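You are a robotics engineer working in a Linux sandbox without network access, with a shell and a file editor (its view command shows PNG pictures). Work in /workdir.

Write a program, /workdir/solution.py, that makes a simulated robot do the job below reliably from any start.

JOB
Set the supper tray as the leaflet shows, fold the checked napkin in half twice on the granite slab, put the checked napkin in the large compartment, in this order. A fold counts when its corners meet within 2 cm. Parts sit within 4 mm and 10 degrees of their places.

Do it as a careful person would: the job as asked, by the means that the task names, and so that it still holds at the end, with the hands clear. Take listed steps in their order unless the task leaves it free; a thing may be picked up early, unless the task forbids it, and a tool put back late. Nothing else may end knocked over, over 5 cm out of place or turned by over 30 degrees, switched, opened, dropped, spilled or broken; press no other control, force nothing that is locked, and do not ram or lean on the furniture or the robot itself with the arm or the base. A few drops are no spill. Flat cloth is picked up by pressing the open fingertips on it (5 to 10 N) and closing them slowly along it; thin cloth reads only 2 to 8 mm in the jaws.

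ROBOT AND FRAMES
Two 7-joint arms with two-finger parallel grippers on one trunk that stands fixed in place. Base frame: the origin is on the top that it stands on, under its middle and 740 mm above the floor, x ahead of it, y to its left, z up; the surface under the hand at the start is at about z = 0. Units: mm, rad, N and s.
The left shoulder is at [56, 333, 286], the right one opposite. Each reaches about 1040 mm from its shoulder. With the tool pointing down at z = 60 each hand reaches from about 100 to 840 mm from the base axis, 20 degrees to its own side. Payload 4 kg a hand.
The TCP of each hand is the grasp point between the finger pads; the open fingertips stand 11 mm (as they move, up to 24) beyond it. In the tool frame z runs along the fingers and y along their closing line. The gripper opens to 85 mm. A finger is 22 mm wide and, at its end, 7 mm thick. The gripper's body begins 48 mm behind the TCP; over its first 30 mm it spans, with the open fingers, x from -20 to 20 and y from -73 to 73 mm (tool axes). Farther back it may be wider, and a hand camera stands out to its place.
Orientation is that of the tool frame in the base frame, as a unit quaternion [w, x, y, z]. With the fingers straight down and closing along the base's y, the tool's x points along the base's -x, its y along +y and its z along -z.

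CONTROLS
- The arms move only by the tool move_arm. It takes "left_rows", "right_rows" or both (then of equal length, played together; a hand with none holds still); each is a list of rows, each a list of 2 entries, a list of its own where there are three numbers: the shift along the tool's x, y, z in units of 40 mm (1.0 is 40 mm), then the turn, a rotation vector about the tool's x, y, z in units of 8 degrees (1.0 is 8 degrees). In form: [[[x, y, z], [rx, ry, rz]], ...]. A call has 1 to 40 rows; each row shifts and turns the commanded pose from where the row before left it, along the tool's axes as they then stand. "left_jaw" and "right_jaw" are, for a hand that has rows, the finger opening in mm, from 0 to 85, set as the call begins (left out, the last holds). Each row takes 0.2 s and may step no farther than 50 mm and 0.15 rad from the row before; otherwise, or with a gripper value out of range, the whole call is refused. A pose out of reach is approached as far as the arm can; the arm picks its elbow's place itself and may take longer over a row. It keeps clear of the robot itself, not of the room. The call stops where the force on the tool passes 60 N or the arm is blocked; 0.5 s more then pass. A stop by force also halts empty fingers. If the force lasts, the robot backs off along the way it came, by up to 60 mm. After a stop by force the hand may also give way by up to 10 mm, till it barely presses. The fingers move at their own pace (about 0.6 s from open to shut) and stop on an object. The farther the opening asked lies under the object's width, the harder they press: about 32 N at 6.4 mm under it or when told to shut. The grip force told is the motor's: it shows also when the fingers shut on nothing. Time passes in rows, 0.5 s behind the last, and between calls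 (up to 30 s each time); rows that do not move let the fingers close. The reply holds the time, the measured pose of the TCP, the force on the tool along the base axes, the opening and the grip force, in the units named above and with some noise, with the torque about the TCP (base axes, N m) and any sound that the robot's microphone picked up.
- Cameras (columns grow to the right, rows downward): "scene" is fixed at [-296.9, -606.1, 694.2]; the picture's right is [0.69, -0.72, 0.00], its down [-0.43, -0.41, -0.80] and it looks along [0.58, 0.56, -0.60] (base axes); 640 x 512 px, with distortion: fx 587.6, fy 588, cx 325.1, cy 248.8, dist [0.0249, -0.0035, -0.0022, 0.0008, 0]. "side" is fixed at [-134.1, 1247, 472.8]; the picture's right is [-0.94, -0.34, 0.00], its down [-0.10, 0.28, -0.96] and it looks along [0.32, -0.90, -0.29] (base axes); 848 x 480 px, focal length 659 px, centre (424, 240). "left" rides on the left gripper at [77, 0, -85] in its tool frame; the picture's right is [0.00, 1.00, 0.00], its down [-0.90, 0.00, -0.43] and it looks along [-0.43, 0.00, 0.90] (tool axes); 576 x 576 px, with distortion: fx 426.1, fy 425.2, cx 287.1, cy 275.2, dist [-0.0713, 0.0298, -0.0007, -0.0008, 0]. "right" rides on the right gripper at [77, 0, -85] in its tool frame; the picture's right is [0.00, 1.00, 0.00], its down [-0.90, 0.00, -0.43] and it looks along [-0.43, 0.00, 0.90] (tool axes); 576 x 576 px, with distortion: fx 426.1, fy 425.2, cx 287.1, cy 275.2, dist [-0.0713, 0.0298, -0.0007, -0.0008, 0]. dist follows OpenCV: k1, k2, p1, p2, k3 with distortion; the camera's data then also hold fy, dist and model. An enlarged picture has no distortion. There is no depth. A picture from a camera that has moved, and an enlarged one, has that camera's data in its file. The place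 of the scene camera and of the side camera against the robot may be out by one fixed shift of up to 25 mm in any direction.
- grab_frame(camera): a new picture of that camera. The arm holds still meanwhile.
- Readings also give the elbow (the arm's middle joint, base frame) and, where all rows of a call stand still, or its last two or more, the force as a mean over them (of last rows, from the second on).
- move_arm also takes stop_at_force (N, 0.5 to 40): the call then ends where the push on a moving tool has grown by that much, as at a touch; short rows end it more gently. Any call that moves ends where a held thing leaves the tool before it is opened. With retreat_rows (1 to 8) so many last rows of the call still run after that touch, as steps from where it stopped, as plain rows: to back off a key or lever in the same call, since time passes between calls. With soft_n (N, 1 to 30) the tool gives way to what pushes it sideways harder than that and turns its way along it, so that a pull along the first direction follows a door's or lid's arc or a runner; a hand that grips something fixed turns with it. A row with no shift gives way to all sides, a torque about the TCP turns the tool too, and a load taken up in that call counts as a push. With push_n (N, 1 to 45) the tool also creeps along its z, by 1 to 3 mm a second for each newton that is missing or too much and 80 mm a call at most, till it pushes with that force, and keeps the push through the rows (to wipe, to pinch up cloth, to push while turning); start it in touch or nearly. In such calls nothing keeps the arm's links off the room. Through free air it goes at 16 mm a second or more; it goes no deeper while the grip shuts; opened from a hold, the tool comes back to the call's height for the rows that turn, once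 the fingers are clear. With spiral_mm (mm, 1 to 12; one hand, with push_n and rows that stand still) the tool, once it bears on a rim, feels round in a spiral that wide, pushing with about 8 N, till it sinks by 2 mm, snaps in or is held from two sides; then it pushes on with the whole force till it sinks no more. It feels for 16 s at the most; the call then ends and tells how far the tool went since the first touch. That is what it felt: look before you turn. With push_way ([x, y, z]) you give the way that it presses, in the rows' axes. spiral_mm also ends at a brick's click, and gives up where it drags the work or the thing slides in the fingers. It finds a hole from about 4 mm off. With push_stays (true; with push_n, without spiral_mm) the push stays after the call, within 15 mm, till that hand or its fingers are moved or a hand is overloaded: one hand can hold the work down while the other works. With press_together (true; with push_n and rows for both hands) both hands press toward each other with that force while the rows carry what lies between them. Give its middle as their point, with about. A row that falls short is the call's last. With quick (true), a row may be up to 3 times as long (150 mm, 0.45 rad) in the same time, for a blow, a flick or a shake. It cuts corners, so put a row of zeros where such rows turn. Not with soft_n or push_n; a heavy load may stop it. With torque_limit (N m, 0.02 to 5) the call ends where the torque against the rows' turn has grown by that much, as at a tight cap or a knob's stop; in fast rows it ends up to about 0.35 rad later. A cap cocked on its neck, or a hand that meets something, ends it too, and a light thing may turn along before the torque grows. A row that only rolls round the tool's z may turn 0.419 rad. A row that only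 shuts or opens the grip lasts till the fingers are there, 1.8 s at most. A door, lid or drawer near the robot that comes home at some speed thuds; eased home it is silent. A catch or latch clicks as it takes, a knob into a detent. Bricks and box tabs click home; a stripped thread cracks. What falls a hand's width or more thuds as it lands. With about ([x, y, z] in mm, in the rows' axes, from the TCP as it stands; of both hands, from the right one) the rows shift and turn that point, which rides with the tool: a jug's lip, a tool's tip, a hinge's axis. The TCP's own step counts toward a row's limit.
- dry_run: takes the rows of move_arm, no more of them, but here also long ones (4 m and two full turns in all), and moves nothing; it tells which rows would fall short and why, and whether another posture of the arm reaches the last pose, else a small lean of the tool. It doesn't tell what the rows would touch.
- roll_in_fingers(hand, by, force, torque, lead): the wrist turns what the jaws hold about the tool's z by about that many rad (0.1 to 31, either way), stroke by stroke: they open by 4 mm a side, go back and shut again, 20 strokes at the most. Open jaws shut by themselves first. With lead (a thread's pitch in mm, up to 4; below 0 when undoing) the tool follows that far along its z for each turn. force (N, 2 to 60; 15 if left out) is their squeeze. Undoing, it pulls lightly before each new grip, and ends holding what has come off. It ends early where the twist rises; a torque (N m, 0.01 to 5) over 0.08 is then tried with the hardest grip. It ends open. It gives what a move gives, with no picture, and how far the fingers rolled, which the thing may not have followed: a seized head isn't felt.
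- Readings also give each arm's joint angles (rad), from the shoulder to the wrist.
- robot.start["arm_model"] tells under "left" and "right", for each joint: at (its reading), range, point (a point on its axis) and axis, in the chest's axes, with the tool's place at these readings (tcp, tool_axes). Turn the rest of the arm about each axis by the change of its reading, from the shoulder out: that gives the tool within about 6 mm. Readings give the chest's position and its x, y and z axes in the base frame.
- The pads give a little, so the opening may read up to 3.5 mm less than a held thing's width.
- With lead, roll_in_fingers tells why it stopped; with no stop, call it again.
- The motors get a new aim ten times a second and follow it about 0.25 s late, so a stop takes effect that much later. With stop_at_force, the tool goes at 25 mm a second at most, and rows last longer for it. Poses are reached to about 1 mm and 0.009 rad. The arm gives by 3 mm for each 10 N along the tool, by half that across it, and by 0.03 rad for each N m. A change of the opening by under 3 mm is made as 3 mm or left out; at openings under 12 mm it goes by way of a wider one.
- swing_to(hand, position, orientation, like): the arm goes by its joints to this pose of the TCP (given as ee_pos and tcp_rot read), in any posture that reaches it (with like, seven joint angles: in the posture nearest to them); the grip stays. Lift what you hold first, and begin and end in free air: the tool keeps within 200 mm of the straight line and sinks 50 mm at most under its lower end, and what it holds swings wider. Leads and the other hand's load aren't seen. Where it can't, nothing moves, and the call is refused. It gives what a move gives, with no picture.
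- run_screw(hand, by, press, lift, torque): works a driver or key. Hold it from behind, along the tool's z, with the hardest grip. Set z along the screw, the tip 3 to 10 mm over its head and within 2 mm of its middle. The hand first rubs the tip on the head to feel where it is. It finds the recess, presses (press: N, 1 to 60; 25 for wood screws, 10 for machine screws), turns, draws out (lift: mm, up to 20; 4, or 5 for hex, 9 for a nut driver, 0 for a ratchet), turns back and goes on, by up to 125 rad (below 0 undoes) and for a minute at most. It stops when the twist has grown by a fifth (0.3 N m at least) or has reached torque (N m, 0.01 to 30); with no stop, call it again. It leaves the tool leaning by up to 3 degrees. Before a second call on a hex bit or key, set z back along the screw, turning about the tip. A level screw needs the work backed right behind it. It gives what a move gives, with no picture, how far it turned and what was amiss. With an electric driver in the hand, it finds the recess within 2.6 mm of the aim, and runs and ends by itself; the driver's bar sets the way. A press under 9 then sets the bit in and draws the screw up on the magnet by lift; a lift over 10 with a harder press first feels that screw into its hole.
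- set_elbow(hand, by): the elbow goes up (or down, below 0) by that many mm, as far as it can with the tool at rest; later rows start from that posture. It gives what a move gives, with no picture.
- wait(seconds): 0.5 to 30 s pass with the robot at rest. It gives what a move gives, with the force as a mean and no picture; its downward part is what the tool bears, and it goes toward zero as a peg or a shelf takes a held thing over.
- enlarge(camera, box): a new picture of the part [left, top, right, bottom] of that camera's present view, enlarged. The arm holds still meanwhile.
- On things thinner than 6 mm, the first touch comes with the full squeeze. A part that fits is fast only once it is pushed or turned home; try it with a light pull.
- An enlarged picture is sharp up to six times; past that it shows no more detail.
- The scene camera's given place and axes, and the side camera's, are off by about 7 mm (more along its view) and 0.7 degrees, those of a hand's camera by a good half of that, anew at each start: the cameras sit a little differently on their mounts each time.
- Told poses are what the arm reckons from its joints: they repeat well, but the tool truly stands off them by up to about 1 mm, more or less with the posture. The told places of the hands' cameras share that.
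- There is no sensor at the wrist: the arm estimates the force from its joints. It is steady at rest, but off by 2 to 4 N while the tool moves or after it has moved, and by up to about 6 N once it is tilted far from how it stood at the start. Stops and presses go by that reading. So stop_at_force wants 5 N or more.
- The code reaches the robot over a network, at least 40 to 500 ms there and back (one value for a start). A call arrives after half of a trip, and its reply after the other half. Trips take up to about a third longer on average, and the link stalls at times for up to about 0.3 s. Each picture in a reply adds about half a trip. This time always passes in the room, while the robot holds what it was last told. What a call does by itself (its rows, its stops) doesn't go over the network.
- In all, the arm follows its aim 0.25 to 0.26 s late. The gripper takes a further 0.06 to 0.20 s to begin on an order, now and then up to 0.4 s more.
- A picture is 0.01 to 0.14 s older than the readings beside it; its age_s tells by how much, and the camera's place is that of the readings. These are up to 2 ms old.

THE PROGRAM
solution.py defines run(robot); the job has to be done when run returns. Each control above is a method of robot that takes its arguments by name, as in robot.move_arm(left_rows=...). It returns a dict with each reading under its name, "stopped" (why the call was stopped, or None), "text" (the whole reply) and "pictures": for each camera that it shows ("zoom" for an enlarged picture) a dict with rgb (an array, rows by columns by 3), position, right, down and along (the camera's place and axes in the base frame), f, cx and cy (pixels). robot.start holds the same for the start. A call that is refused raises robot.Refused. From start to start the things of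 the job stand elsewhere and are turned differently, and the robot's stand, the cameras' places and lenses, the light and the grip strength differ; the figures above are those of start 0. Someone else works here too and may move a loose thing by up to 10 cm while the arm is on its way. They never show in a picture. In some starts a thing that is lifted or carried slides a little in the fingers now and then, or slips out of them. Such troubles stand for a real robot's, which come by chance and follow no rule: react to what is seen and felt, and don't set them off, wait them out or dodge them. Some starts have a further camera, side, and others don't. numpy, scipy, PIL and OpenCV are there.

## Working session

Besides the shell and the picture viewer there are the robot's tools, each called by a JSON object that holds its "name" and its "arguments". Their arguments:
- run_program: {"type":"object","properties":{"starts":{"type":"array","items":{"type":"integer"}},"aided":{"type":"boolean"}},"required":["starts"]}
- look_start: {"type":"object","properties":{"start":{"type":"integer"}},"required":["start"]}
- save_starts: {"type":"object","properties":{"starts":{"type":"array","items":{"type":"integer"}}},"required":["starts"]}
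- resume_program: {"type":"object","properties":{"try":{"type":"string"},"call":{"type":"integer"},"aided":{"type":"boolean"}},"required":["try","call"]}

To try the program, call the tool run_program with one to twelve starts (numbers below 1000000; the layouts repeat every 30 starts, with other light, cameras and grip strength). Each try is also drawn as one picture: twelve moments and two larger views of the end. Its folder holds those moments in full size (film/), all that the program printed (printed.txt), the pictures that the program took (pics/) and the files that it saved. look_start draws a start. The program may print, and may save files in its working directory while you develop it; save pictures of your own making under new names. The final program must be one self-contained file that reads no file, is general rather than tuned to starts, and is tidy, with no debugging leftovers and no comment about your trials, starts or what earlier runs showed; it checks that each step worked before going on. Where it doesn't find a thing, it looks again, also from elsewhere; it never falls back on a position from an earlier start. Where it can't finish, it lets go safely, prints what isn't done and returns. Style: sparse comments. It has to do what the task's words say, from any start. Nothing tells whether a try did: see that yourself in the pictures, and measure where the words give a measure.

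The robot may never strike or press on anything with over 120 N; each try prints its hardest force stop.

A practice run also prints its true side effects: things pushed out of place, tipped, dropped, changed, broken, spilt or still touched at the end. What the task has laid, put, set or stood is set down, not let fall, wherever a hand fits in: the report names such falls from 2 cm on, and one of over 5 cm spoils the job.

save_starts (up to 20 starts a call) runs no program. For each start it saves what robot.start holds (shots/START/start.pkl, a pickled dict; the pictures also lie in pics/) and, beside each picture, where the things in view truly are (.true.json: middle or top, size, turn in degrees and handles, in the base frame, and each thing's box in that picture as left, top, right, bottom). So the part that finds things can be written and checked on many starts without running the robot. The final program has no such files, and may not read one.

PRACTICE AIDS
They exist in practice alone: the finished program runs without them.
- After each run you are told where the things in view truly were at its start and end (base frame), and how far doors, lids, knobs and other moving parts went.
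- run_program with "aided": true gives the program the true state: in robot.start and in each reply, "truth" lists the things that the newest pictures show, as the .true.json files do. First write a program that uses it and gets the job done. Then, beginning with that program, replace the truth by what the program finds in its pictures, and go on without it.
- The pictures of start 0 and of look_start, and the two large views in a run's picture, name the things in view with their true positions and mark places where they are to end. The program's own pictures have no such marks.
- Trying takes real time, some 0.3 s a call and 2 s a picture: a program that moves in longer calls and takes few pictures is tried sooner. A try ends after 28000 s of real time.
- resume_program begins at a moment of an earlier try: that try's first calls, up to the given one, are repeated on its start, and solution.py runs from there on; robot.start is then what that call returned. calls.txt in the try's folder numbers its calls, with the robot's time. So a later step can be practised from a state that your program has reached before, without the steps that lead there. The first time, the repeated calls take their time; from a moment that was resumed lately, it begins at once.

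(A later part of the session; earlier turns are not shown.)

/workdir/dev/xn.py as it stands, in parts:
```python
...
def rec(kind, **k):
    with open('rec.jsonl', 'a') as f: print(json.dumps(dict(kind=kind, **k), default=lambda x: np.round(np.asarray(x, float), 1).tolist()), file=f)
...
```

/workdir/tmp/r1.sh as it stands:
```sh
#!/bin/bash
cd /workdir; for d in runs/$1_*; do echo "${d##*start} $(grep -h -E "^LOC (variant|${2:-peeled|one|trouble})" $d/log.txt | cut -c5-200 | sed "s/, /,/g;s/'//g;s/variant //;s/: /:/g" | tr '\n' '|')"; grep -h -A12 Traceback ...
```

{"name": "run_program", "arguments": {"starts": [12601,12603,12600,12623,12636,12634,12642,12632,12669,12665,12682,12673], "aided": true}}

```text
start 12601: the program ran to its end; ended at 177 s after 79 calls; force stops 0; side effects: none; picture: runs/050_start12601/film.png
truly, at the start (base frame, mm): soup cup middle [119.0, -215.0, 34.0], turned -61.0 degrees; soup cup cover middle [304.0, -238.0, 17.0], turned -103.0 degrees; salt pot middle [503.0, -54.0, 27.0], turned 155.0 degrees; pepper pot middle [505.0, -152.0, 27.0], turned -71.0 degrees; relish dish middle [434.0, -202.0, 16.0], turned -82.0 degrees; beech soup spoon middle [233.0, -122.0, 7.0], turned -121.0 degrees; checked napkin middle [371.0, -806.0, 8.0], its own corners [[209.0, -634.0, 9.0], [202.0, -958.0, 9.0], [525.0, -972.0, 9.0], [532.0, -648.0, 9.0]], 100% lying open; granite slab top [371.0, -806.0, 8.0], turned -91.0 degrees; large compartment top [301.0, -404.0, 6.0], turned -91.0 degrees; empanada middle [422.0, 59.0, 23.0], turned -88.0 degrees; supper tray middle [357.0, -435.0, 9.0], turned -91.0 degrees; leaflet middle [646.0, -390.0, 133.0], turned -91.0 degrees; empanada middle [340.0, 60.0, 23.0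], turned -97.0 degrees; walnut board middle [340.0, 60.0, 6.0], turned -91.0 degrees; empanada middle [258.0, 61.0, 23.0], turned -86.0 degrees; white pizza box inner wall middle [352.0, 198.0, 2.0], turned to 0.0 degrees (shut 90.0, open 0.0)
truly, at the end (base frame, mm): soup cup middle [119.0, -215.0, 34.0], turned -61.0 degrees; soup cup cover middle [304.0, -238.0, 17.0], turned -103.0 degrees; salt pot middle [503.0, -54.0, 27.0], turned 155.0 degrees; pepper pot middle [505.0, -152.0, 27.0], turned -71.0 degrees; relish dish middle [434.0, -202.0, 16.0], turned -82.0 degrees; beech soup spoon middle [233.0, -122.0, 7.0], turned -121.0 degrees; checked napkin middle [293.0, -400.0, 12.0], its own corners [[222.0, -491.0, 7.0], [221.0, -471.0, 8.0], [222.0, -470.0, 9.0], [225.0, -478.0, 7.0]], 26% lying open; granite slab top [371.0, -806.0, 8.0], turned -91.0 degrees; large compartment top [301.0, -404.0, 6.0], turned -91.0 degrees; supper tray middle [357.0, -435.0, 9.0], turned -91.0 degrees; leaflet middle [646.0, -390.0, 133.0], turned -91.0 degrees
truly, parts that move: white pizza box inner wall turns from 90 (shut) to 0 (open) degrees: 0 at the start, 0 to 0 on the way, 0 at the end; white pizza box lid turns from 90 (shut) to 0 (open) degrees: 0 at the start, 0 to 0 on the way, 0 at the end; white pizza box right lid wing turns from 90 (shut) to 0 (open) degrees: 0 at the start, 0 to 0 on the way, 0 at the end; white pizza box back wall turns from 90 (shut) to 0 (open) degrees: -0 at the start, -0 to -0 on the way, -0 at the end; white pizza box right back ear turns from 90 (shut) to 0 (open) degrees: 0 at the start, 0 to 0 on the way, 0 at the end

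start 12603: the program ran to its end; ended at 197 s after 84 calls; force stops 0; side effects: none; picture: runs/050_start12603/film.png
truly, at the start (base frame, mm): soup cup middle [98.0, -72.0, 34.0], turned -141.0 degrees; soup cup cover middle [260.0, -11.0, 17.0], turned -125.0 degrees; salt pot middle [429.0, 120.0, 27.0], turned 133.0 degrees; pepper pot middle [475.0, 150.0, 27.0], turned -144.0 degrees; relish dish middle [401.0, -43.0, 16.0], turned -117.0 degrees; beech soup spoon middle [228.0, 78.0, 7.0], turned -80.0 degrees; checked napkin middle [371.0, -594.0, 8.0], its own corners [[209.0, -422.0, 9.0], [202.0, -746.0, 9.0], [525.0, -759.0, 9.0], [532.0, -436.0, 9.0]], 100% lying open; granite slab top [371.0, -593.0, 8.0], turned -91.0 degrees; large compartment top [301.0, -192.0, 6.0], turned -91.0 degrees; supper tray middle [357.0, -223.0, 9.0], turned -91.0 degrees; leaflet middle [646.0, -178.0, 133.0], turned -91.0 degrees; empanada middle [422.0, 271.0, 23.0], turned -88.0 degrees; empanada middle [340.0, 272.0, 23.0], turned -97.0 degrees; walnut board middle [340.0, 272.0, 6.0], turned -91.0 degrees; empanada middle [258.0, 273.0, 23.0], turned -86.0 degrees
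truly, at the end (base frame, mm): soup cup middle [98.0, -72.0, 34.0], turned -141.0 degrees; soup cup cover middle [260.0, -11.0, 17.0], turned -125.0 degrees; salt pot middle [429.0, 120.0, 27.0], turned 133.0 degrees; pepper pot middle [475.0, 150.0, 27.0], turned -144.0 degrees; relish dish middle [401.0, -43.0, 16.0], turned -117.0 degrees; beech soup spoon middle [228.0, 78.0, 7.0], turned -80.0 degrees; checked napkin middle [295.0, -190.0, 11.0], its own corners [[221.0, -281.0, 7.0], [223.0, -264.0, 9.0], [225.0, -265.0, 9.0], [221.0, -267.0, 7.0]], 28% lying open; granite slab top [371.0, -593.0, 8.0], turned -91.0 degrees; large compartment top [301.0, -192.0, 6.0], turned -91.0 degrees; supper tray middle [357.0, -223.0, 9.0], turned -91.0 degrees; leaflet middle [646.0, -178.0, 133.0], turned -91.0 degrees
truly, parts that move: white pizza box left back ear turns from 90 (shut) to 0 (open) degrees: 0 at the start, 0 to 0 on the way, 0 at the end

start 12600: the program ran to its end; ended at 184 s after 89 calls; force stops 0; side effects: none; picture: runs/050_start12600/film.png
truly, at the start (base frame, mm): soup cup middle [277.0, 378.0, 34.0], turned -109.0 degrees; soup cup cover middle [344.0, 318.0, 17.0], turned -93.0 degrees; salt pot middle [447.0, 454.0, 27.0], turned 125.0 degrees; pepper pot middle [530.0, 531.0, 27.0], turned -140.0 degrees; relish dish middle [460.0, 334.0, 16.0], turned -91.0 degrees; beech soup spoon middle [193.0, 418.0, 7.0], turned -59.0 degrees; checked napkin middle [371.0, -241.0, 8.0], its own corners [[209.0, -69.0, 9.0], [202.0, -392.0, 9.0], [525.0, -406.0, 9.0], [532.0, -82.0, 9.0]], 100% lying open; granite slab top [371.0, -240.0, 8.0], turned -91.0 degrees; large compartment top [301.0, 161.0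, 6.0], turned -91.0 degrees; empanada middle [422.0, 624.0, 23.0], turned -88.0 degrees; empanada middle [340.0, 626.0, 23.0], turned -97.0 degrees; walnut board middle [340.0, 626.0, 6.0], turned -91.0 degrees; supper tray middle [357.0, 130.0, 9.0], turned -91.0 degrees; leaflet middle [646.0, 176.0, 133.0], turned -91.0 degrees; empanada middle [258.0, 627.0, 23.0], turned -86.0 degrees; white pizza box inner wall middle [352.0, 764.0, 2.0], turned to 0.0 degrees (shut 90.0, open 0.0)
truly, at the end (base frame, mm): soup cup middle [277.0, 378.0, 34.0], turned -109.0 degrees; soup cup cover middle [344.0, 318.0, 17.0], turned -93.0 degrees; salt pot middle [447.0, 454.0, 27.0], turned 125.0 degrees; pepper pot middle [530.0, 531.0, 27.0], turned -140.0 degrees; relish dish middle [460.0, 334.0, 16.0], turned -91.0 degrees; beech soup spoon middle [193.0, 418.0, 7.0], turned -59.0 degrees; checked napkin middle [302.0, 169.0, 9.0], its own corners [[378.0, 88.0, 9.0], [373.0, 92.0, 8.0], [375.0, 89.0, 7.0], [379.0, 96.0, 7.0]], 27% lying open; granite slab top [371.0, -240.0, 8.0], turned -91.0 degrees; large compartment top [301.0, 161.0, 6.0], turned -91.0 degrees; supper tray middle [357.0, 130.0, 9.0], turned -91.0 degrees; leaflet middle [646.0, 176.0, 133.0], turned -91.0 degrees
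truly, parts that move: white pizza box inner wall turns from 90 (shut) to 0 (open) degrees: 0 at the start, 0 to 0 on the way, 0 at the end

start 12623: the program ran to its end; ended at 181 s after 85 calls; force stops 0; side effects: none; picture: runs/050_start12623/film.png
truly, at the start (base frame, mm): soup cup middle [100.0, 68.0, 34.0], turned -82.0 degrees; soup cup cover middle [263.0, 34.0, 17.0], turned -61.0 degrees; salt pot middle [514.0, 137.0, 27.0], turned 87.0 degrees; pepper pot middle [450.0, 173.0, 27.0], turned 61.0 degrees; relish dish middle [419.0, 83.0, 16.0], turned -73.0 degrees; beech soup spoon middle [273.0, 144.0, 7.0], turned -67.0 degrees; checked napkin middle [371.0, -524.0, 8.0], its own corners [[209.0, -352.0, 9.0], [202.0, -675.0, 9.0], [525.0, -689.0, 9.0], [532.0, -365.0, 9.0]], 100% lying open; granite slab top [371.0, -523.0, 8.0], turned -91.0 degrees; large compartment top [301.0, -122.0, 6.0], turned -91.0 degrees; supper tray middle [357.0, -152.0, 9.0], turned -91.0 degrees; leaflet middle [646.0, -107.0, 133.0], turned -91.0 degrees
truly, at the end (base frame, mm): soup cup middle [100.0, 68.0, 34.0], turned -82.0 degrees; soup cup cover middle [263.0, 34.0, 17.0], turned -61.0 degrees; salt pot middle [514.0, 137.0, 27.0], turned 87.0 degrees; pepper pot middle [450.0, 173.0, 27.0], turned 61.0 degrees; relish dish middle [419.0, 83.0, 16.0], turned -73.0 degrees; beech soup spoon middle [273.0, 144.0, 7.0], turned -67.0 degrees; checked napkin middle [308.0, -119.0, 9.0], its own corners [[385.0, -200.0, 8.0], [380.0, -197.0, 8.0], [381.0, -199.0, 7.0], [386.0, -188.0, 7.0]], 28% lying open; granite slab top [371.0, -523.0, 8.0], turned -91.0 degrees; large compartment top [301.0, -122.0, 6.0], turned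 -91.0 degrees; supper tray middle [357.0, -152.0, 9.0], turned -91.0 degrees; leaflet middle [646.0, -107.0, 133.0], turned -91.0 degrees
truly, parts that move: white pizza box left back ear turns from 90 (shut) to 0 (open) degrees: 0 at the start, 0 to 0 on the way, 0 at the end; white pizza box left side turns from 90 (shut) to 0 (open) degrees: 0 at the start, 0 to 0 on the way, 0 at the end

start 12636: the program ran to its end; ended at 177 s after 79 calls; force stops 0; side effects: none; picture: runs/050_start12636/film.png
truly, at the start (base frame, mm): soup cup middle [106.0, -219.0, 34.0], turned -32.0 degrees; soup cup cover middle [248.0, -190.0, 17.0], turned -114.0 degrees; salt pot middle [501.0, -48.0, 27.0], turned 130.0 degrees; pepper pot middle [455.0, -117.0, 27.0], turned -36.0 degrees; relish dish middle [396.0, -270.0, 16.0], turned -95.0 degrees; beech soup spoon middle [216.0, -116.0, 7.0], turned -87.0 degrees; checked napkin middle [371.0, -806.0, 8.0], its own corners [[209.0, -634.0, 9.0], [202.0, -958.0, 9.0], [525.0, -972.0, 9.0], [532.0, -648.0, 9.0]], 100% lying open; granite slab top [371.0, -806.0, 8.0], turned -91.0 degrees; large compartment top [301.0, -404.0, 6.0], turned -91.0 degrees; supper tray middle [357.0, -435.0, 9.0], turned -91.0 degrees; leaflet middle [646.0, -390.0, 133.0], turned -91.0 degrees; empanada middle [422.0, 59.0, 23.0], turned -88.0 degrees; empanada middle [340.0, 60.0, 23.0], turned -97.0 degrees; walnut board middle [340.0, 60.0, 6.0], turned -91.0 degrees; empanada middle [258.0, 61.0, 23.0], turned -86.0 degrees; white pizza box right front ear middle [468.0, 249.0, 2.0], turned to -0.0 degrees (shut 90.0, open 0.0)
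truly, at the end (base frame, mm): soup cup middle [106.0, -219.0, 34.0], turned -32.0 degrees; soup cup cover middle [248.0, -190.0, 17.0], turned -114.0 degrees; salt pot middle [501.0, -48.0, 27.0], turned 130.0 degrees; pepper pot middle [455.0, -117.0, 27.0], turned -36.0 degrees; relish dish middle [396.0, -270.0, 16.0], turned -95.0 degrees; beech soup spoon middle [216.0, -116.0, 7.0], turned -87.0 degrees; checked napkin middle [300.0, -405.0, 11.0], its own corners [[220.0, -490.0, 7.0], [224.0, -475.0, 9.0], [224.0, -474.0, 10.0], [226.0, -477.0, 7.0]], 27% lying open; granite slab top [371.0, -806.0, 8.0], turned -91.0 degrees; large compartment top [301.0, -404.0, 6.0], turned -91.0 degrees; supper tray middle [357.0, -435.0, 9.0], turned -91.0 degrees; leaflet middle [646.0, -390.0, 133.0], turned -91.0 degrees
truly, parts that move: white pizza box right front ear turns from 90 (shut) to 0 (open) degrees: -0 at the start, -0 to -0 on the way, -0 at the end; white pizza box lid flap turns from 90 (shut) to 0 (open) degrees: 0 at the start, 0 to 0 on the way, 0 at the end; white pizza box left lid wing turns from 90 (shut) to 0 (open) degrees: 0 at the start, 0 to 0 on the way, 0 at the end; white pizza box lid turns from 90 (shut) to 0 (open) degrees: 0 at the start, 0 to 0 on the way, 0 at the end; white pizza box left back ear turns from 90 (shut) to 0 (open) degrees: 0 at the start, 0 to 0 on the way, 0 at the end

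start 12634: the program ran to its end; ended at 202 s after 91 calls; force stops 0; side effects: none; picture: runs/050_start12634/film.png
truly, at the start (base frame, mm): soup cup middle [143.0, 6.0, 34.0], turned -72.0 degrees; soup cup cover middle [373.0, -22.0, 17.0], turned -105.0 degrees; salt pot middle [442.0, 121.0, 27.0], turned -176.0 degrees; pepper pot middle [480.0, 65.0, 27.0], turned 71.0 degrees; relish dish middle [505.0, 169.0, 16.0], turned 58.0 degrees; beech soup spoon middle [283.0, 100.0, 7.0], turned -77.0 degrees; checked napkin middle [371.0, -594.0, 8.0], its own corners [[209.0, -422.0, 9.0], [202.0, -746.0, 9.0], [525.0, -759.0, 9.0], [532.0, -436.0, 9.0]], 100% lying open; granite slab top [371.0, -593.0, 8.0], turned -91.0 degrees; large compartment top [301.0, -192.0, 6.0], turned -91.0 degrees; supper tray middle [357.0, -223.0, 9.0], turned -91.0 degrees; leaflet middle [646.0, -178.0, 133.0], turned -91.0 degrees
truly, at the end (base frame, mm): soup cup middle [143.0, 6.0, 34.0], turned -72.0 degrees; soup cup cover middle [373.0, -22.0, 17.0], turned -105.0 degrees; salt pot middle [442.0, 121.0, 27.0], turned -176.0 degrees; pepper pot middle [480.0, 65.0, 27.0], turned 71.0 degrees; relish dish middle [505.0, 169.0, 16.0], turned 58.0 degrees; beech soup spoon middle [283.0, 100.0, 7.0], turned -77.0 degrees; checked napkin middle [295.0, -191.0, 9.0], its own corners [[218.0, -279.0, 8.0], [223.0, -273.0, 9.0], [220.0, -260.0, 10.0], [228.0, -270.0, 7.0]], 28% lying open; granite slab top [371.0, -593.0, 8.0], turned -91.0 degrees; large compartment top [301.0, -192.0, 6.0], turned -91.0 degrees; supper tray middle [357.0, -223.0, 9.0], turned -91.0 degrees; leaflet middle [646.0, -178.0, 133.0], turned -91.0 degrees
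truly, parts that move: white pizza box left back ear turns from 90 (shut) to 0 (open) degrees: 0 at the start, 0 to 0 on the way, 0 at the end

start 12642: the program ran to its end; ended at 191 s after 86 calls; force stops 0; side effects: none; picture: runs/050_start12642/film.png
truly, at the start (base frame, mm): soup cup middle [121.0, -45.0, 34.0], turned -26.0 degrees; soup cup cover middle [259.0, -2.0, 17.0], turned -118.0 degrees; salt pot middle [594.0, 133.0, 27.0], turned -79.0 degrees; pepper pot middle [515.0, 101.0, 27.0], turned 33.0 degrees; relish dish middle [453.0, -16.0, 16.0], turned -111.0 degrees; beech soup spoon middle [292.0, 63.0, 7.0], turned -116.0 degrees; checked napkin middle [371.0, -594.0, 8.0], its own corners [[209.0, -422.0, 9.0], [202.0, -746.0, 9.0], [525.0, -759.0, 9.0], [532.0, -436.0, 9.0]], 100% lying open; granite slab top [371.0, -593.0, 8.0], turned -91.0 degrees; large compartment top [301.0, -192.0, 6.0], turned -91.0 degrees; supper tray middle [357.0, -223.0, 9.0], turned -91.0 degrees; leaflet middle [646.0, -178.0, 133.0], turned -91.0 degrees; empanada middle [422.0, 271.0, 23.0], turned -88.0 degrees; empanada middle [340.0, 272.0, 23.0], turned -97.0 degrees; walnut board middle [340.0, 272.0, 6.0], turned -91.0 degrees; empanada middle [258.0, 273.0, 23.0], turned -86.0 degrees
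truly, at the end (base frame, mm): soup cup middle [121.0, -45.0, 34.0], turned -26.0 degrees; soup cup cover middle [259.0, -2.0, 17.0], turned -118.0 degrees; salt pot middle [594.0, 133.0, 27.0], turned -79.0 degrees; pepper pot middle [515.0, 101.0, 27.0], turned 33.0 degrees; relish dish middle [453.0, -16.0, 16.0], turned -111.0 degrees; beech soup spoon middle [292.0, 63.0, 7.0], turned -116.0 degrees; checked napkin middle [301.0, -180.0, 11.0], its own corners [[227.0, -280.0, 7.0], [222.0, -259.0, 7.0], [225.0, -258.0, 8.0], [232.0, -236.0, 7.0]], 28% lying open; granite slab top [371.0, -593.0, 8.0], turned -91.0 degrees; large compartment top [301.0, -192.0, 6.0], turned -91.0 degrees; supper tray middle [357.0, -223.0, 9.0], turned -91.0 degrees; leaflet middle [646.0, -178.0, 133.0], turned -91.0 degrees
truly, parts that move: white pizza box left back ear turns from 90 (shut) to 0 (open) degrees: 0 at the start, 0 to 0 on the way, 0 at the end

start 12632: the program ran to its end; ended at 198 s after 80 calls; force stops 0; side effects: none; picture: runs/050_start12632/film.png
truly, at the start (base frame, mm): soup cup middle [270.0, 428.0, 34.0], turned -118.0 degrees; soup cup cover middle [388.0, 401.0, 17.0], turned -88.0 degrees; salt pot middle [488.0, 572.0, 27.0], turned 119.0 degrees; pepper pot middle [584.0, 579.0, 27.0], turned -162.0 degrees; relish dish middle [500.0, 486.0, 16.0], turned -52.0 degrees; beech soup spoon middle [170.0, 454.0, 7.0], turned -52.0 degrees; checked napkin middle [371.0, -170.0, 8.0], its own corners [[209.0, 2.0, 9.0], [202.0, -322.0, 9.0], [525.0, -335.0, 9.0], [532.0, -12.0, 9.0]], 100% lying open; granite slab top [371.0, -169.0, 8.0], turned -91.0 degrees; large compartment top [301.0, 232.0, 6.0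], turned -91.0 degrees; empanada middle [422.0, 695.0, 23.0], turned -88.0 degrees; empanada middle [340.0, 696.0, 23.0], turned -97.0 degrees; walnut board middle [340.0, 696.0, 6.0], turned -91.0 degrees; supper tray middle [357.0, 201.0, 9.0], turned -91.0 degrees; empanada middle [258.0, 698.0, 23.0], turned -86.0 degrees; white pizza box inner wall middle [352.0, 834.0, 2.0], turned to 0.0 degrees (shut 90.0, open 0.0); leaflet middle [646.0, 247.0, 133.0], turned -91.0 degrees
truly, at the end (base frame, mm): soup cup middle [270.0, 428.0, 34.0], turned -118.0 degrees; soup cup cover middle [388.0, 401.0, 17.0], turned -88.0 degrees; salt pot middle [488.0, 572.0, 27.0], turned 119.0 degrees; pepper pot middle [584.0, 579.0, 27.0], turned -162.0 degrees; relish dish middle [500.0, 486.0, 16.0], turned -52.0 degrees; beech soup spoon middle [170.0, 454.0, 7.0], turned -52.0 degrees; checked napkin middle [312.0, 235.0, 11.0], its own corners [[383.0, 155.0, 9.0], [381.0, 161.0, 9.0], [379.0, 155.0, 7.0], [386.0, 161.0, 7.0]], 27% lying open; granite slab top [371.0, -169.0, 8.0], turned -91.0 degrees; large compartment top [301.0, 232.0, 6.0], turned -91.0 degrees; supper tray middle [357.0, 201.0, 9.0], turned -91.0 degrees; leaflet middle [646.0, 247.0, 133.0], turned -91.0 degrees; empanada middle [258.0, 698.0, 23.0], turned -86.0 degrees
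truly, parts that move: white pizza box inner wall turns from 90 (shut) to 0 (open) degrees: 0 at the start, 0 to 0 on the way, 0 at the end

start 12669: the program ran to its end; ended at 204 s after 79 calls; force stops 0; side effects: none; picture: runs/050_start12669/film.png
truly, at the start (base frame, mm): soup cup middle [107.0, -208.0, 34.0], turned 19.0 degrees; soup cup cover middle [346.0, -248.0, 17.0], turned -91.0 degrees; salt pot middle [568.0, -109.0, 27.0], turned 78.0 degrees; pepper pot middle [482.0, -127.0, 27.0], turned -70.0 degrees; relish dish middle [422.0, -176.0, 16.0], turned -74.0 degrees; beech soup spoon middle [200.0, -110.0, 7.0], turned 21.0 degrees; checked napkin middle [371.0, -806.0, 8.0], its own corners [[209.0, -634.0, 9.0], [202.0, -958.0, 9.0], [525.0, -972.0, 9.0], [532.0, -648.0, 9.0]], 100% lying open; granite slab top [371.0, -806.0, 8.0], turned -91.0 degrees; large compartment top [301.0, -404.0, 6.0], turned -91.0 degrees; empanada middle [340.0, 60.0, 23.0], turned -97.0 degrees; empanada middle [422.0, 59.0, 23.0], turned -88.0 degrees; walnut board middle [340.0, 60.0, 6.0], turned -91.0 degrees; empanada middle [258.0, 61.0, 23.0], turned -86.0 degrees; leaflet middle [650.0, -391.0, 133.0], turned -91.0 degrees; supper tray middle [357.0, -435.0, 9.0], turned -91.0 degrees; white pizza box inner wall middle [352.0, 198.0, 2.0], turned to 0.0 degrees (shut 90.0, open 0.0)
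truly, at the end (base frame, mm): soup cup middle [107.0, -208.0, 34.0], turned 19.0 degrees; soup cup cover middle [346.0, -248.0, 17.0], turned -91.0 degrees; salt pot middle [568.0, -109.0, 27.0], turned 78.0 degrees; pepper pot middle [482.0, -127.0, 27.0], turned -70.0 degrees; relish dish middle [422.0, -176.0, 16.0], turned -74.0 degrees; beech soup spoon middle [200.0, -110.0, 7.0], turned 21.0 degrees; checked napkin middle [296.0, -401.0, 12.0], its own corners [[222.0, -493.0, 7.0], [225.0, -475.0, 11.0], [228.0, -474.0, 18.0], [286.0, -441.0, 7.0]], 28% lying open; granite slab top [371.0, -806.0, 8.0], turned -91.0 degrees; large compartment top [301.0, -404.0, 6.0], turned -91.0 degrees; supper tray middle [357.0, -435.0, 9.0], turned -91.0 degrees; leaflet middle [650.0, -391.0, 133.0], turned -91.0 degrees
truly, parts that move: white pizza box inner wall turns from 90 (shut) to 0 (open) degrees: 0 at the start, 0 to 0 on the way, 0 at the end

start 12665: the program ran to its end; ended at 182 s after 79 calls; force stops 0; side effects: none; picture: runs/050_start12665/film.png
truly, at the start (base frame, mm): soup cup middle [110.0, -59.0, 34.0], turned 23.0 degrees; soup cup cover middle [252.0, 16.0, 17.0], turned -70.0 degrees; salt pot middle [445.0, 111.0, 27.0], turned 111.0 degrees; pepper pot middle [484.0, 57.0, 27.0], turned -123.0 degrees; relish dish middle [511.0, 169.0, 16.0], turned 139.0 degrees; beech soup spoon middle [249.0, 84.0, 7.0], turned -122.0 degrees; checked napkin middle [371.0, -594.0, 8.0], its own corners [[209.0, -422.0, 9.0], [202.0, -746.0, 9.0], [525.0, -759.0, 9.0], [532.0, -436.0, 9.0]], 100% lying open; granite slab top [371.0, -593.0, 8.0], turned -91.0 degrees; large compartment top [301.0, -192.0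, 6.0], turned -91.0 degrees; supper tray middle [357.0, -223.0, 9.0], turned -91.0 degrees; leaflet middle [646.0, -178.0, 133.0], turned -91.0 degrees; empanada middle [422.0, 271.0, 23.0], turned -88.0 degrees; empanada middle [340.0, 272.0, 23.0], turned -97.0 degrees; walnut board middle [340.0, 272.0, 6.0], turned -91.0 degrees; empanada middle [258.0, 273.0, 23.0], turned -86.0 degrees
truly, at the end (base frame, mm): soup cup middle [110.0, -59.0, 34.0], turned 23.0 degrees; soup cup cover middle [252.0, 16.0, 17.0], turned -70.0 degrees; salt pot middle [445.0, 111.0, 27.0], turned 111.0 degrees; pepper pot middle [484.0, 57.0, 27.0], turned -123.0 degrees; relish dish middle [511.0, 169.0, 16.0], turned 139.0 degrees; beech soup spoon middle [249.0, 84.0, 7.0], turned -122.0 degrees; checked napkin middle [297.0, -177.0, 16.0], its own corners [[238.0, -275.0, 7.0], [218.0, -257.0, 10.0], [220.0, -253.0, 12.0], [225.0, -139.0, 7.0]], 27% lying open; granite slab top [371.0, -593.0, 8.0], turned -91.0 degrees; large compartment top [301.0, -192.0, 6.0], turned -91.0 degrees; supper tray middle [357.0, -223.0, 9.0], turned -91.0 degrees; leaflet middle [646.0, -178.0, 133.0], turned -91.0 degrees
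truly, parts that move: white pizza box left back ear turns from 90 (shut) to 0 (open) degrees: 0 at the start, 0 to 0 on the way, 0 at the end

start 12682: the program ran to its end; ended at 183 s after 79 calls; force stops 0; side effects: none; picture: runs/050_start12682/film.png
truly, at the start (base frame, mm): soup cup middle [120.0, -70.0, 34.0], turned -105.0 degrees; soup cup cover middle [257.0, 24.0, 17.0], turned -81.0 degrees; salt pot middle [445.0, 122.0, 27.0], turned -149.0 degrees; pepper pot middle [578.0, 142.0, 27.0], turned -150.0 degrees; relish dish middle [476.0, 1.0, 16.0], turned -73.0 degrees; beech soup spoon middle [237.0, 124.0, 7.0], turned -114.0 degrees; checked napkin middle [371.0, -594.0, 8.0], its own corners [[209.0, -422.0, 9.0], [202.0, -746.0, 9.0], [525.0, -759.0, 9.0], [532.0, -436.0, 9.0]], 100% lying open; granite slab top [371.0, -593.0, 8.0], turned -91.0 degrees; large compartment top [301.0, -192.0, 6.0], turned -91.0 degrees; supper tray middle [357.0, -223.0, 9.0], turned -91.0 degrees; leaflet middle [646.0, -178.0, 133.0], turned -91.0 degrees
truly, at the end (base frame, mm): soup cup middle [120.0, -70.0, 34.0], turned -105.0 degrees; soup cup cover middle [257.0, 24.0, 17.0], turned -81.0 degrees; salt pot middle [445.0, 122.0, 27.0], turned -149.0 degrees; pepper pot middle [578.0, 142.0, 27.0], turned -150.0 degrees; relish dish middle [476.0, 1.0, 16.0], turned -73.0 degrees; beech soup spoon middle [237.0, 124.0, 7.0], turned -114.0 degrees; checked napkin middle [296.0, -186.0, 10.0], its own corners [[221.0, -279.0, 7.0], [222.0, -261.0, 9.0], [225.0, -259.0, 10.0], [222.0, -262.0, 7.0]], 28% lying open; granite slab top [371.0, -593.0, 8.0], turned -91.0 degrees; large compartment top [301.0, -192.0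, 6.0], turned -91.0 degrees; supper tray middle [357.0, -223.0, 9.0], turned -91.0 degrees; leaflet middle [646.0, -178.0, 133.0], turned -91.0 degrees

start 12673: the program ran to its end; ended at 198 s after 87 calls; force stops 0; side effects: none; picture: runs/050_start12673/film.png
truly, at the start (base frame, mm): soup cup middle [270.0, 349.0, 34.0], turned -82.0 degrees; soup cup cover middle [416.0, 380.0, 17.0], turned -92.0 degrees; salt pot middle [472.0, 497.0, 27.0], turned 49.0 degrees; pepper pot middle [510.0, 434.0, 27.0], turned -59.0 degrees; relish dish middle [536.0, 542.0, 16.0], turned -54.0 degrees; beech soup spoon middle [328.0, 483.0, 7.0], turned -88.0 degrees; checked napkin middle [407.0, -205.0, 8.0], its own corners [[244.0, -33.0, 9.0], [237.0, -357.0, 9.0], [560.0, -370.0, 9.0], [567.0, -47.0, 9.0]], 100% lying open; granite slab top [406.0, -205.0, 8.0], turned -91.0 degrees; large compartment top [336.0, 197.0, 6.0], turned -91.0 degrees; supper tray middle [392.0, 166.0, 9.0], turned -91.0 degrees; empanada middle [375.0, 661.0, 23.0], turned -97.0 degrees; empanada middle [457.0, 660.0, 23.0], turned -88.0 degrees; walnut board middle [375.0, 661.0, 6.0], turned -91.0 degrees; empanada middle [293.0, 662.0, 23.0], turned -86.0 degrees; leaflet middle [682.0, 233.0, 133.0], turned -91.0 degrees
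truly, at the end (base frame, mm): soup cup middle [270.0, 349.0, 34.0], turned -82.0 degrees; soup cup cover middle [416.0, 380.0, 17.0], turned -92.0 degrees; salt pot middle [472.0, 497.0, 27.0], turned 49.0 degrees; pepper pot middle [510.0, 434.0, 27.0], turned -59.0 degrees; relish dish middle [536.0, 542.0, 16.0], turned -54.0 degrees; beech soup spoon middle [328.0, 483.0, 7.0], turned -88.0 degrees; checked napkin middle [340.0, 198.0, 10.0], its own corners [[418.0, 119.0, 8.0], [414.0, 122.0, 8.0], [412.0, 116.0, 7.0], [346.0, 180.0, 7.0]], 27% lying open; granite slab top [406.0, -205.0, 8.0], turned -91.0 degrees; large compartment top [336.0, 197.0, 6.0], turned -91.0 degrees; supper tray middle [392.0, 166.0, 9.0], turned -91.0 degrees; leaflet middle [682.0, 233.0, 133.0], turned -91.0 degrees
```

```bash
cd /workdir; bash tmp/r1.sh 050 'shut[23]|one|two|end|trouble|dbg' | sed 's/size://g;s/gap://g;s/eased://g;s/shut2 [^{]*//;s/shut3 [^{]*//'; python tmp/tagm.py 050 8 200 'two,end'
```

```text
12600 0 {a2:68}|one [-3,8] [-3,7] t25 {[160,319]}|{2.0,0.0}|two [-5,4] [0,0] [-8,-5] sp 9 t30 {[156,157]}|{2.6,0.0,f:(-91,)}|end [4,-5] [1,-3] [8,1] sp 8 t28 {off:[0,7],[157,159]}|
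12601 1 {a2:68}|one [2,7] [5,5] t25 {[323,159]}|{2.0,0.29}|two [-1,-3] [13,-9] [4,-3] sp 16 t46 {[161,157]}|{3.1,0.22,f:(-91,)}|end [-1,-1] [0,-21] [3,-8] sp 21 t40 {off:[-10,3],[159,162]}|
12603 3 {a2:68}|one [1,8] [1,7] t24 {[322,158]}|{2.1,0.4}|two [-2,-2] [12,-11] [2,-9] sp 17 t60 {[162,159]}|{3.2,0.22,f:(-91,)}|end [-2,1] [-4,-16] [-4,-2] sp 17 t44 {off:[-6,1],[165,162]}|
12623 23 {a2:68}|one [-4,8] [-4,8] t25 {[160,319]}|{1.9,0.0}|two [-5,4] [-1,2] [-11,-5] sp 12 t36 {[158,157]}|{3.2,0.0,f:(-91,)}|end [3,-5] [1,-4] [12,1] sp 12 t34 {off:[6,2],[160,158]}|
12632 2 {a2:60}|one [-4,8] [-4,6] t25 {[160,319]}|{2.0,0.0}|two [-6,2] [1,3] [-9,-5] sp 13 t29 {[156,157]}|{2.9,0.0,f:(-91,)}|end [6,-2] [0,-4] [6,3] sp 9 t36 {off:[10,2],[151,158]}|
12634 4 {a2:60}|one [-2,2] [10,1] t27 {[320,158]}|{2.0,0.4}|two [11,3] [16,-6] [10,4] sp 17 t37 {[161,159]}|{3.3,0.22,f:(-91,)}|end [3,-13] [-2,-19] [8,-10] sp 19 t30 {off:[-7,-1],[166,162]}|
12636 6 {a2:60}|one [2,9] [5,5] t26 {[159,322]}|{1.9,0.28}|two [-3,-3] [9,-13] [2,-8] sp 16 t38 {[159,158]}|{3.2,0.22,f:(-91,)}|end [0,-1] [-4,-16] [2,-3] sp 16 t33 {off:[-1,-1],[161,157]}|
12642 12 {a2:60}|one [1,9] [2,7] t24 {[323,158]}|{2.1,0.4}|two [-5,-2] [9,-6] [-1,-3] sp 15 t52 {[158,157]}|{2.3,0.22,f:(-91,)}|end [-3,-1] [2,-22] [7,22] sp 44 t45 {off:[0,11],[158,170]}|
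12665 5 {a2:68,rise2:38,h2:12}|one [2,8] [3,6] t24 {[323,159]}|{2.0,0.4}|two [-2,-2] [11,-13] [3,-9] sp 17 t57 {[161,158]}|{2.3,0.22,f:(-91,)}|end [-2,-4] [18,-22] [4,114] sp 137 t39 {off:[-4,15],[173,158]}|
12669 9 {a2:68,rise2:38,h2:12}|one [2,7] [6,5] t26 {[322,157]}|{2.0,0.25}|two [-2,-5] [13,-14] [5,-7] sp 19 t39 {[161,160]}|{2.8,0.22,f:(-91,)}|end [-3,-1] [-6,-19] [57,34] sp 82 t43 {off:[-5,2],[168,165]}|
12673 13 {a2:68,rise2:38,h2:12}|one [-4,6] [-3,6] t25 {[161,319]}|{1.9,0.0}|two [-4,4] [0,3] [-10,-2] sp 11 t32 {[154,157]}|{2.9,0.0,f:(-91,)}|end [3,-4] [-3,-6] [60,-73] sp 94 t28 {off:[2,1],[157,159]}|
12682 22 {a2:68,rise2:38,h2:12}|one [1,7] [3,6] t24 {[323,159]}|{2.0,0.4}|two [-2,-1] [13,-10] [5,-5] sp 17 t39 {[161,160]}|{2.3,0.22,f:(-91,)}|end [-3,-2] [-4,-20] [-3,-3] sp 20 t36 {off:[-5,6],[160,165]}|
```

View /workdir/tmp/m1.png

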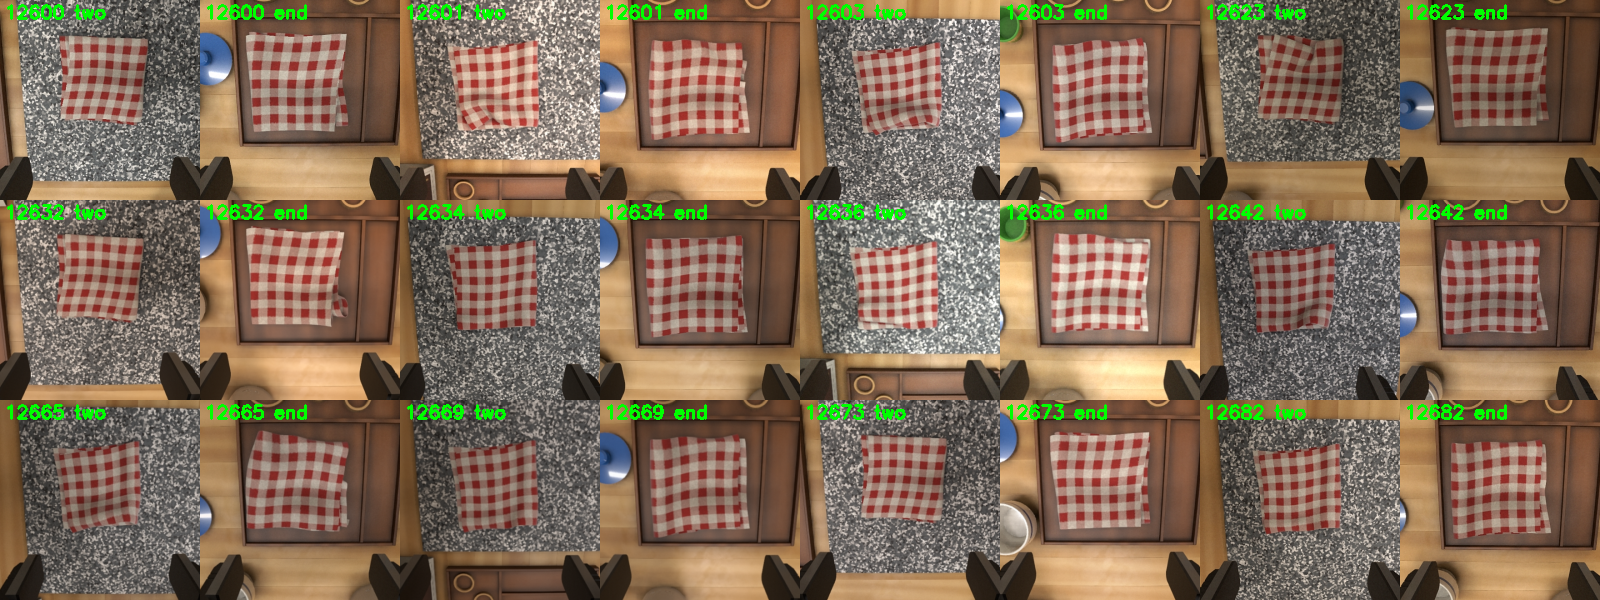

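```bash
cd /workdir && python - <<'E'
import json, glob, numpy as np
for d in sorted(glob.glob('/workdir/runs/050_*')):
    R = [json.loads(l) for l in open(d + '/rec.jsonl')]
    s = d[-5:]
    for t in ('before3', 'shut3', 'up', 'held3'):
        r = [r for r in R if r['kind'] == t][-1]; K = np.array(r['K'])
        s += f" | {t} " + (str(r.get('jut')) if t == 'before3' else ' '.join(str((K[i] - K[2]).round().astype(int).tolist()).replace(' ', '') for i in (1, 3)) + f" z{K[2][2]:.0f} g{r.get('gap')}")
    print(s)
E
python tmp/tagm.py 050 6 270 'zoom'
```

```text
12600 | before3 [5, 9, 9, 0] | shut3 [-4,-5,-6] [1,0,-15] z41 g2.6 | up [-4,-12,1] [-1,-18,-7] z210 g2.6 | held3 [-4,-3,-5] [0,-1,-16] z28 g3.6
12601 | before3 [4, 17, 5, 8] | shut3 [-18,3,0] [-12,-5,-10] z36 g3.1 | up [-8,6,10] [-31,-7,-2] z212 g3.1 | held3 [1,-20,1] [6,-12,-11] z24 g3.5
12603 | before3 [3, 15, 6, 6] | shut3 [-12,9,-2] [-8,5,-15] z40 g3.2 | up [-7,11,8] [-21,7,-5] z213 g2.9 | held3 [-2,-17,1] [-3,-8,-14] z31 g3.2
12623 | before3 [4, 7, 9, -4] | shut3 [-6,-3,-4] [-2,3,-18] z37 g3.2 | up [-4,-14,0] [0,-23,-13] z213 g3.2 | held3 [-5,-2,-4] [-1,4,-17] z27 g3.5
12632 | before3 [4, 9, 9, -2] | shut3 [-6,-2,-1] [2,5,-10] z35 g2.9 | up [-6,-9,0] [0,-14,-8] z210 g2.9 | held3 [-5,-2,-3] [2,-2,-14] z29 g3.5
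12634 | before3 [13, 18, 1, 11] | shut3 [-13,5,8] [-10,-9,-1] z31 g3.3 | up [-2,6,14] [-7,-6,4] z207 g3.3 | held3 [0,-14,10] [11,-11,-2] z29 g4.0
12636 | before3 [5, 17, 6, 9] | shut3 [-15,4,1] [-9,-3,-7] z32 g3.2 | up [-4,5,11] [-12,-2,-1] z211 g3.2 | held3 [1,-19,-6] [4,-9,-14] z28 g3.2
12642 | before3 [6, 20, 11, 10] | shut3 [-8,3,3] [-2,0,-9] z33 g2.3 | up [-11,3,8] [-108,-4,-186] z209 g2.3 | held3 [15,-26,-14] [8,19,-19] z26 g3.1
12665 | before3 [0, 11, 3, 3] | shut3 [-12,12,0] [-9,7,-16] z31 g2.3 | up [-3,15,5] [-76,28,-179] z204 g2.3 | held3 [18,-23,-21] [2,114,-24] z32 g2.3
12669 | before3 [3, 18, 6, 10] | shut3 [-17,10,-2] [-12,0,-13] z37 g2.8 | up [-18,10,8] [-21,2,-3] z213 g2.8 | held3 [-6,-16,-1] [59,27,-21] z27 g2.8
12673 | before3 [4, 8, 8, -3] | shut3 [-6,-1,-3] [-2,5,-13] z30 g2.9 | up [-5,-6,-1] [-2,-8,-15] z211 g2.9 | held3 [-6,-2,-1] [-72,57,-15] z21 g3.2
12682 | before3 [4, 18, 5, 9] | shut3 [-13,10,1] [-8,4,-7] z36 g2.3 | up [-22,14,11] [-23,10,-4] z207 g2.3 | held3 [1,-26,-15] [-3,-9,-19] z33 g3.5
```

View /workdir/tmp/m1.png

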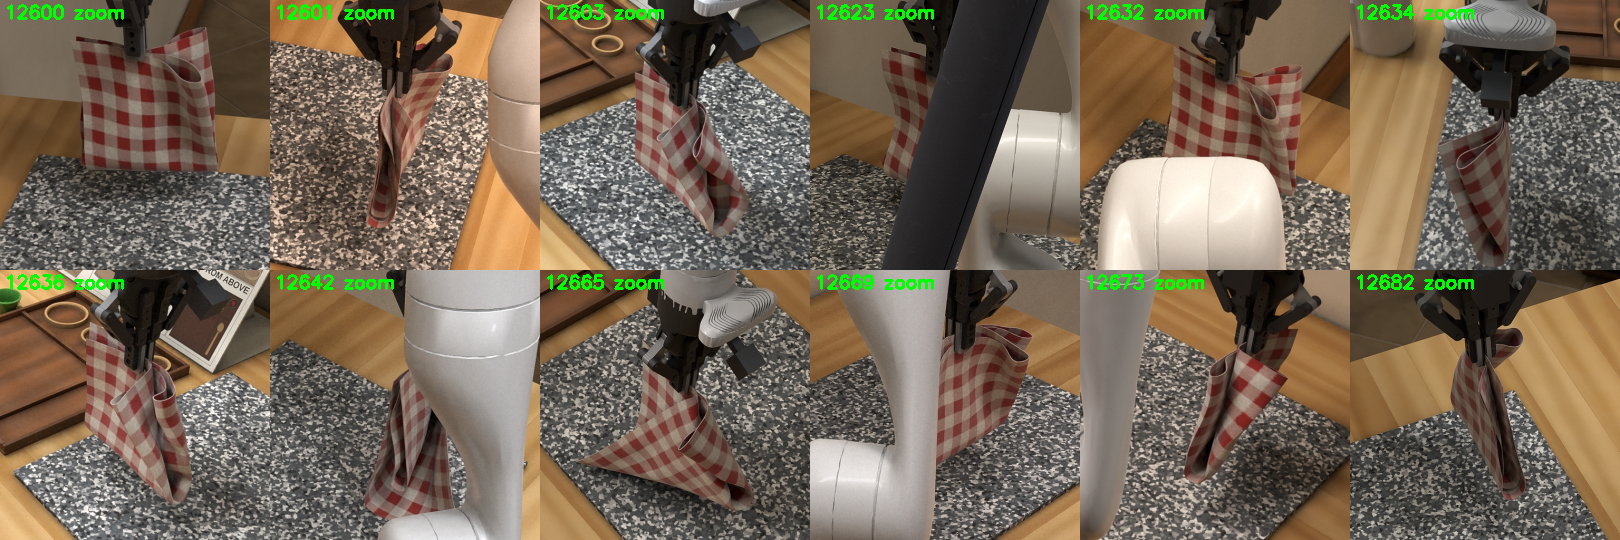

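```bash
cd /workdir && cat tmp/tagm.py; grep -n -A12 "LOC before3" runs/050_start12665/log.txt | cut -c1-260; python tmp/tagm.py 050 4 400 'shut3' 12601 12603 12642 12665 12682 12669 12673 12600
```

```text
import sys,glob,pickle,cv2,numpy as np; sys.path.insert(0,'/workdir/tmp'); from mont import mont
run,cols,size=sys.argv[1],int(sys.argv[2]),int(sys.argv[3]); tags=sys.argv[4].split(','); only=sys.argv[5:]; ims=[];lb=[]
for d in sorted(glob.glob('/workdir/runs/%s_*'%run),key=lambda d:int(d.split('start')[1])):
    if only and not any(d.endswith(o) for o in only): continue
    V=[]
    with open(d+'/views.pkl','rb') as f:
        while True:
            try: V.append(pickle.load(f))
            except EOFError: break
    P=[p for p in sorted(glob.glob(d+'/pics/*.png'),key=lambda p:int(p.split('/')[-1].split('_')[0])) if '/000_' not in p]; Hd=[p for p in P if p.endswith(('left.png','right.png'))]; Z=[p for p in P if p.endswith('zoom.png')]
    for t in tags:
        fs=[Z[int(t[1:])]] if t[0]=='#' and int(t[1:])<len(Z) else Z if t=='zoom' else [p for p,v in zip(Hd,V) if v['tag']==t]
        for p in fs:
            im=cv2.imread(p); h,w=im.shape[:2]; im=im[:,(w-h)//2:(w+h)//2] if w>h else im[:440,68:508] if t not in('shut','held','lift','c-shut') else im
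            ims.append(cv2.resize(im,(size,size),interpolation=cv2.INTER_AREA)); lb.append(d.split('start')[1]+' '+t)
mont(ims,'/workdir/tmp/m1.png',cols,1,lb)
71:LOC before3 [3, 3] [-8, 16] [0, 10] sp 18 t52 {'rim': -2.4, 'jut': [0, 11, 3, 3]}
72-159.2 move_arm right {'right_rows': 5} -> [156.3, -632.7, 35.7] F [1.1, 0.1, 0.8] T [-0.01, 0.24, -0.23] gap 40.3 0.0 q [-2.31, 0.9, -0.53, 2.27, -0.76, 0.42, 1.09]  real 2.1
73-162.8 move_arm right {'right_rows': 15} -> [187.6, -632.0, 43.9] F [0.8, 0.8, 0.8] T [-0.08, 0.24, -0.19] gap 40.3 0.1 q [-2.26, 0.88, -0.59, 2.3, -0.83, 0.35, 1.06]  real 10.0
74-164.0 move_arm right {'right_rows': 1, 'right_jaw': 0.0} -> [187.5, -632.1, 43.9] F [0.8, 0.7, 0.8] T [-0.08, 0.23, -0.18] gap 2.3 43.6 q [-2.26, 0.88, -0.59, 2.3, -0.83, 0.35, 1.06]  real 5.1
75-LOC shut3 [-3, 1] [-12, 12] [-9, 7] sp 17 t42 {'gap': 2.3, 'eased': 0.22, 'f': (-91,)}
76-166.8 move_arm right {'right_rows': 9} -> [264.9, -631.3, 219.6] F [0.3, -0.2, -1.6] T [-0.09, -0.06, -0.08] gap 2.3 44.6 q [-0.88, 0.23, 0.11, 1.9, -0.02, 1.01, -0.58]  real 12.9
77-LOC up [-1, 2] [-3, 15] [-76, 27] sp 81 t210 {'gap': 2.3}
78-174.8 move_arm right {'right_rows': 36} -> [280.9, -255.7, 39.2] F [-1.1, 1.9, 6.8] T [0.49, -0.09, 0.03] gap 2.3 44.1 q [-0.76, 0.77, -0.7, 2.44, 0.12, 0.27, 0.06]  real 34.0
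79-LOC held3 [-1, -6] [18, -23] [1, 114] sp 138 t40 {'gap': 2.3}
80-177.2 move_arm right {'right_rows': 1, 'right_jaw': 22.0} -> [280.8, -256.6, 40.6] F [0.4, 1.1, -3.3] T [0.1, 0.28, 0.04] gap 22.3 0.1 q [-0.77, 0.77, -0.71, 2.44, 0.12, 0.28, 0.06]  real 9.7
81-178.7 move_arm right {'right_rows': 4} -> [284.8, -266.7, 128.9] F [1.4, -1.1, -2.2] T [0.41, 0.27, 0.02] gap 22.3 0.1 q [-1.01, 0.51, -0.98, 2.35, -0.04, 0.65, 0.11]  real 5.6
82-181.8 move_arm right {'right_rows': 10, 'right_jaw': 85.0} -> [246.1, -190.5, 242.5] F [-0.5, 0.1, -2.0] T [-0.07, -0.19, -0.09] gap 85.1 0.1 q [-0.93, -0.78, -0.84, 2.28, -0.63, 1.23, 0.33]  real 3.3
83-LOC end [-2, -4] [18, -22] [4, 114] sp 137 t39 {'off': [-4, 15], 'size': [173, 158]}
```

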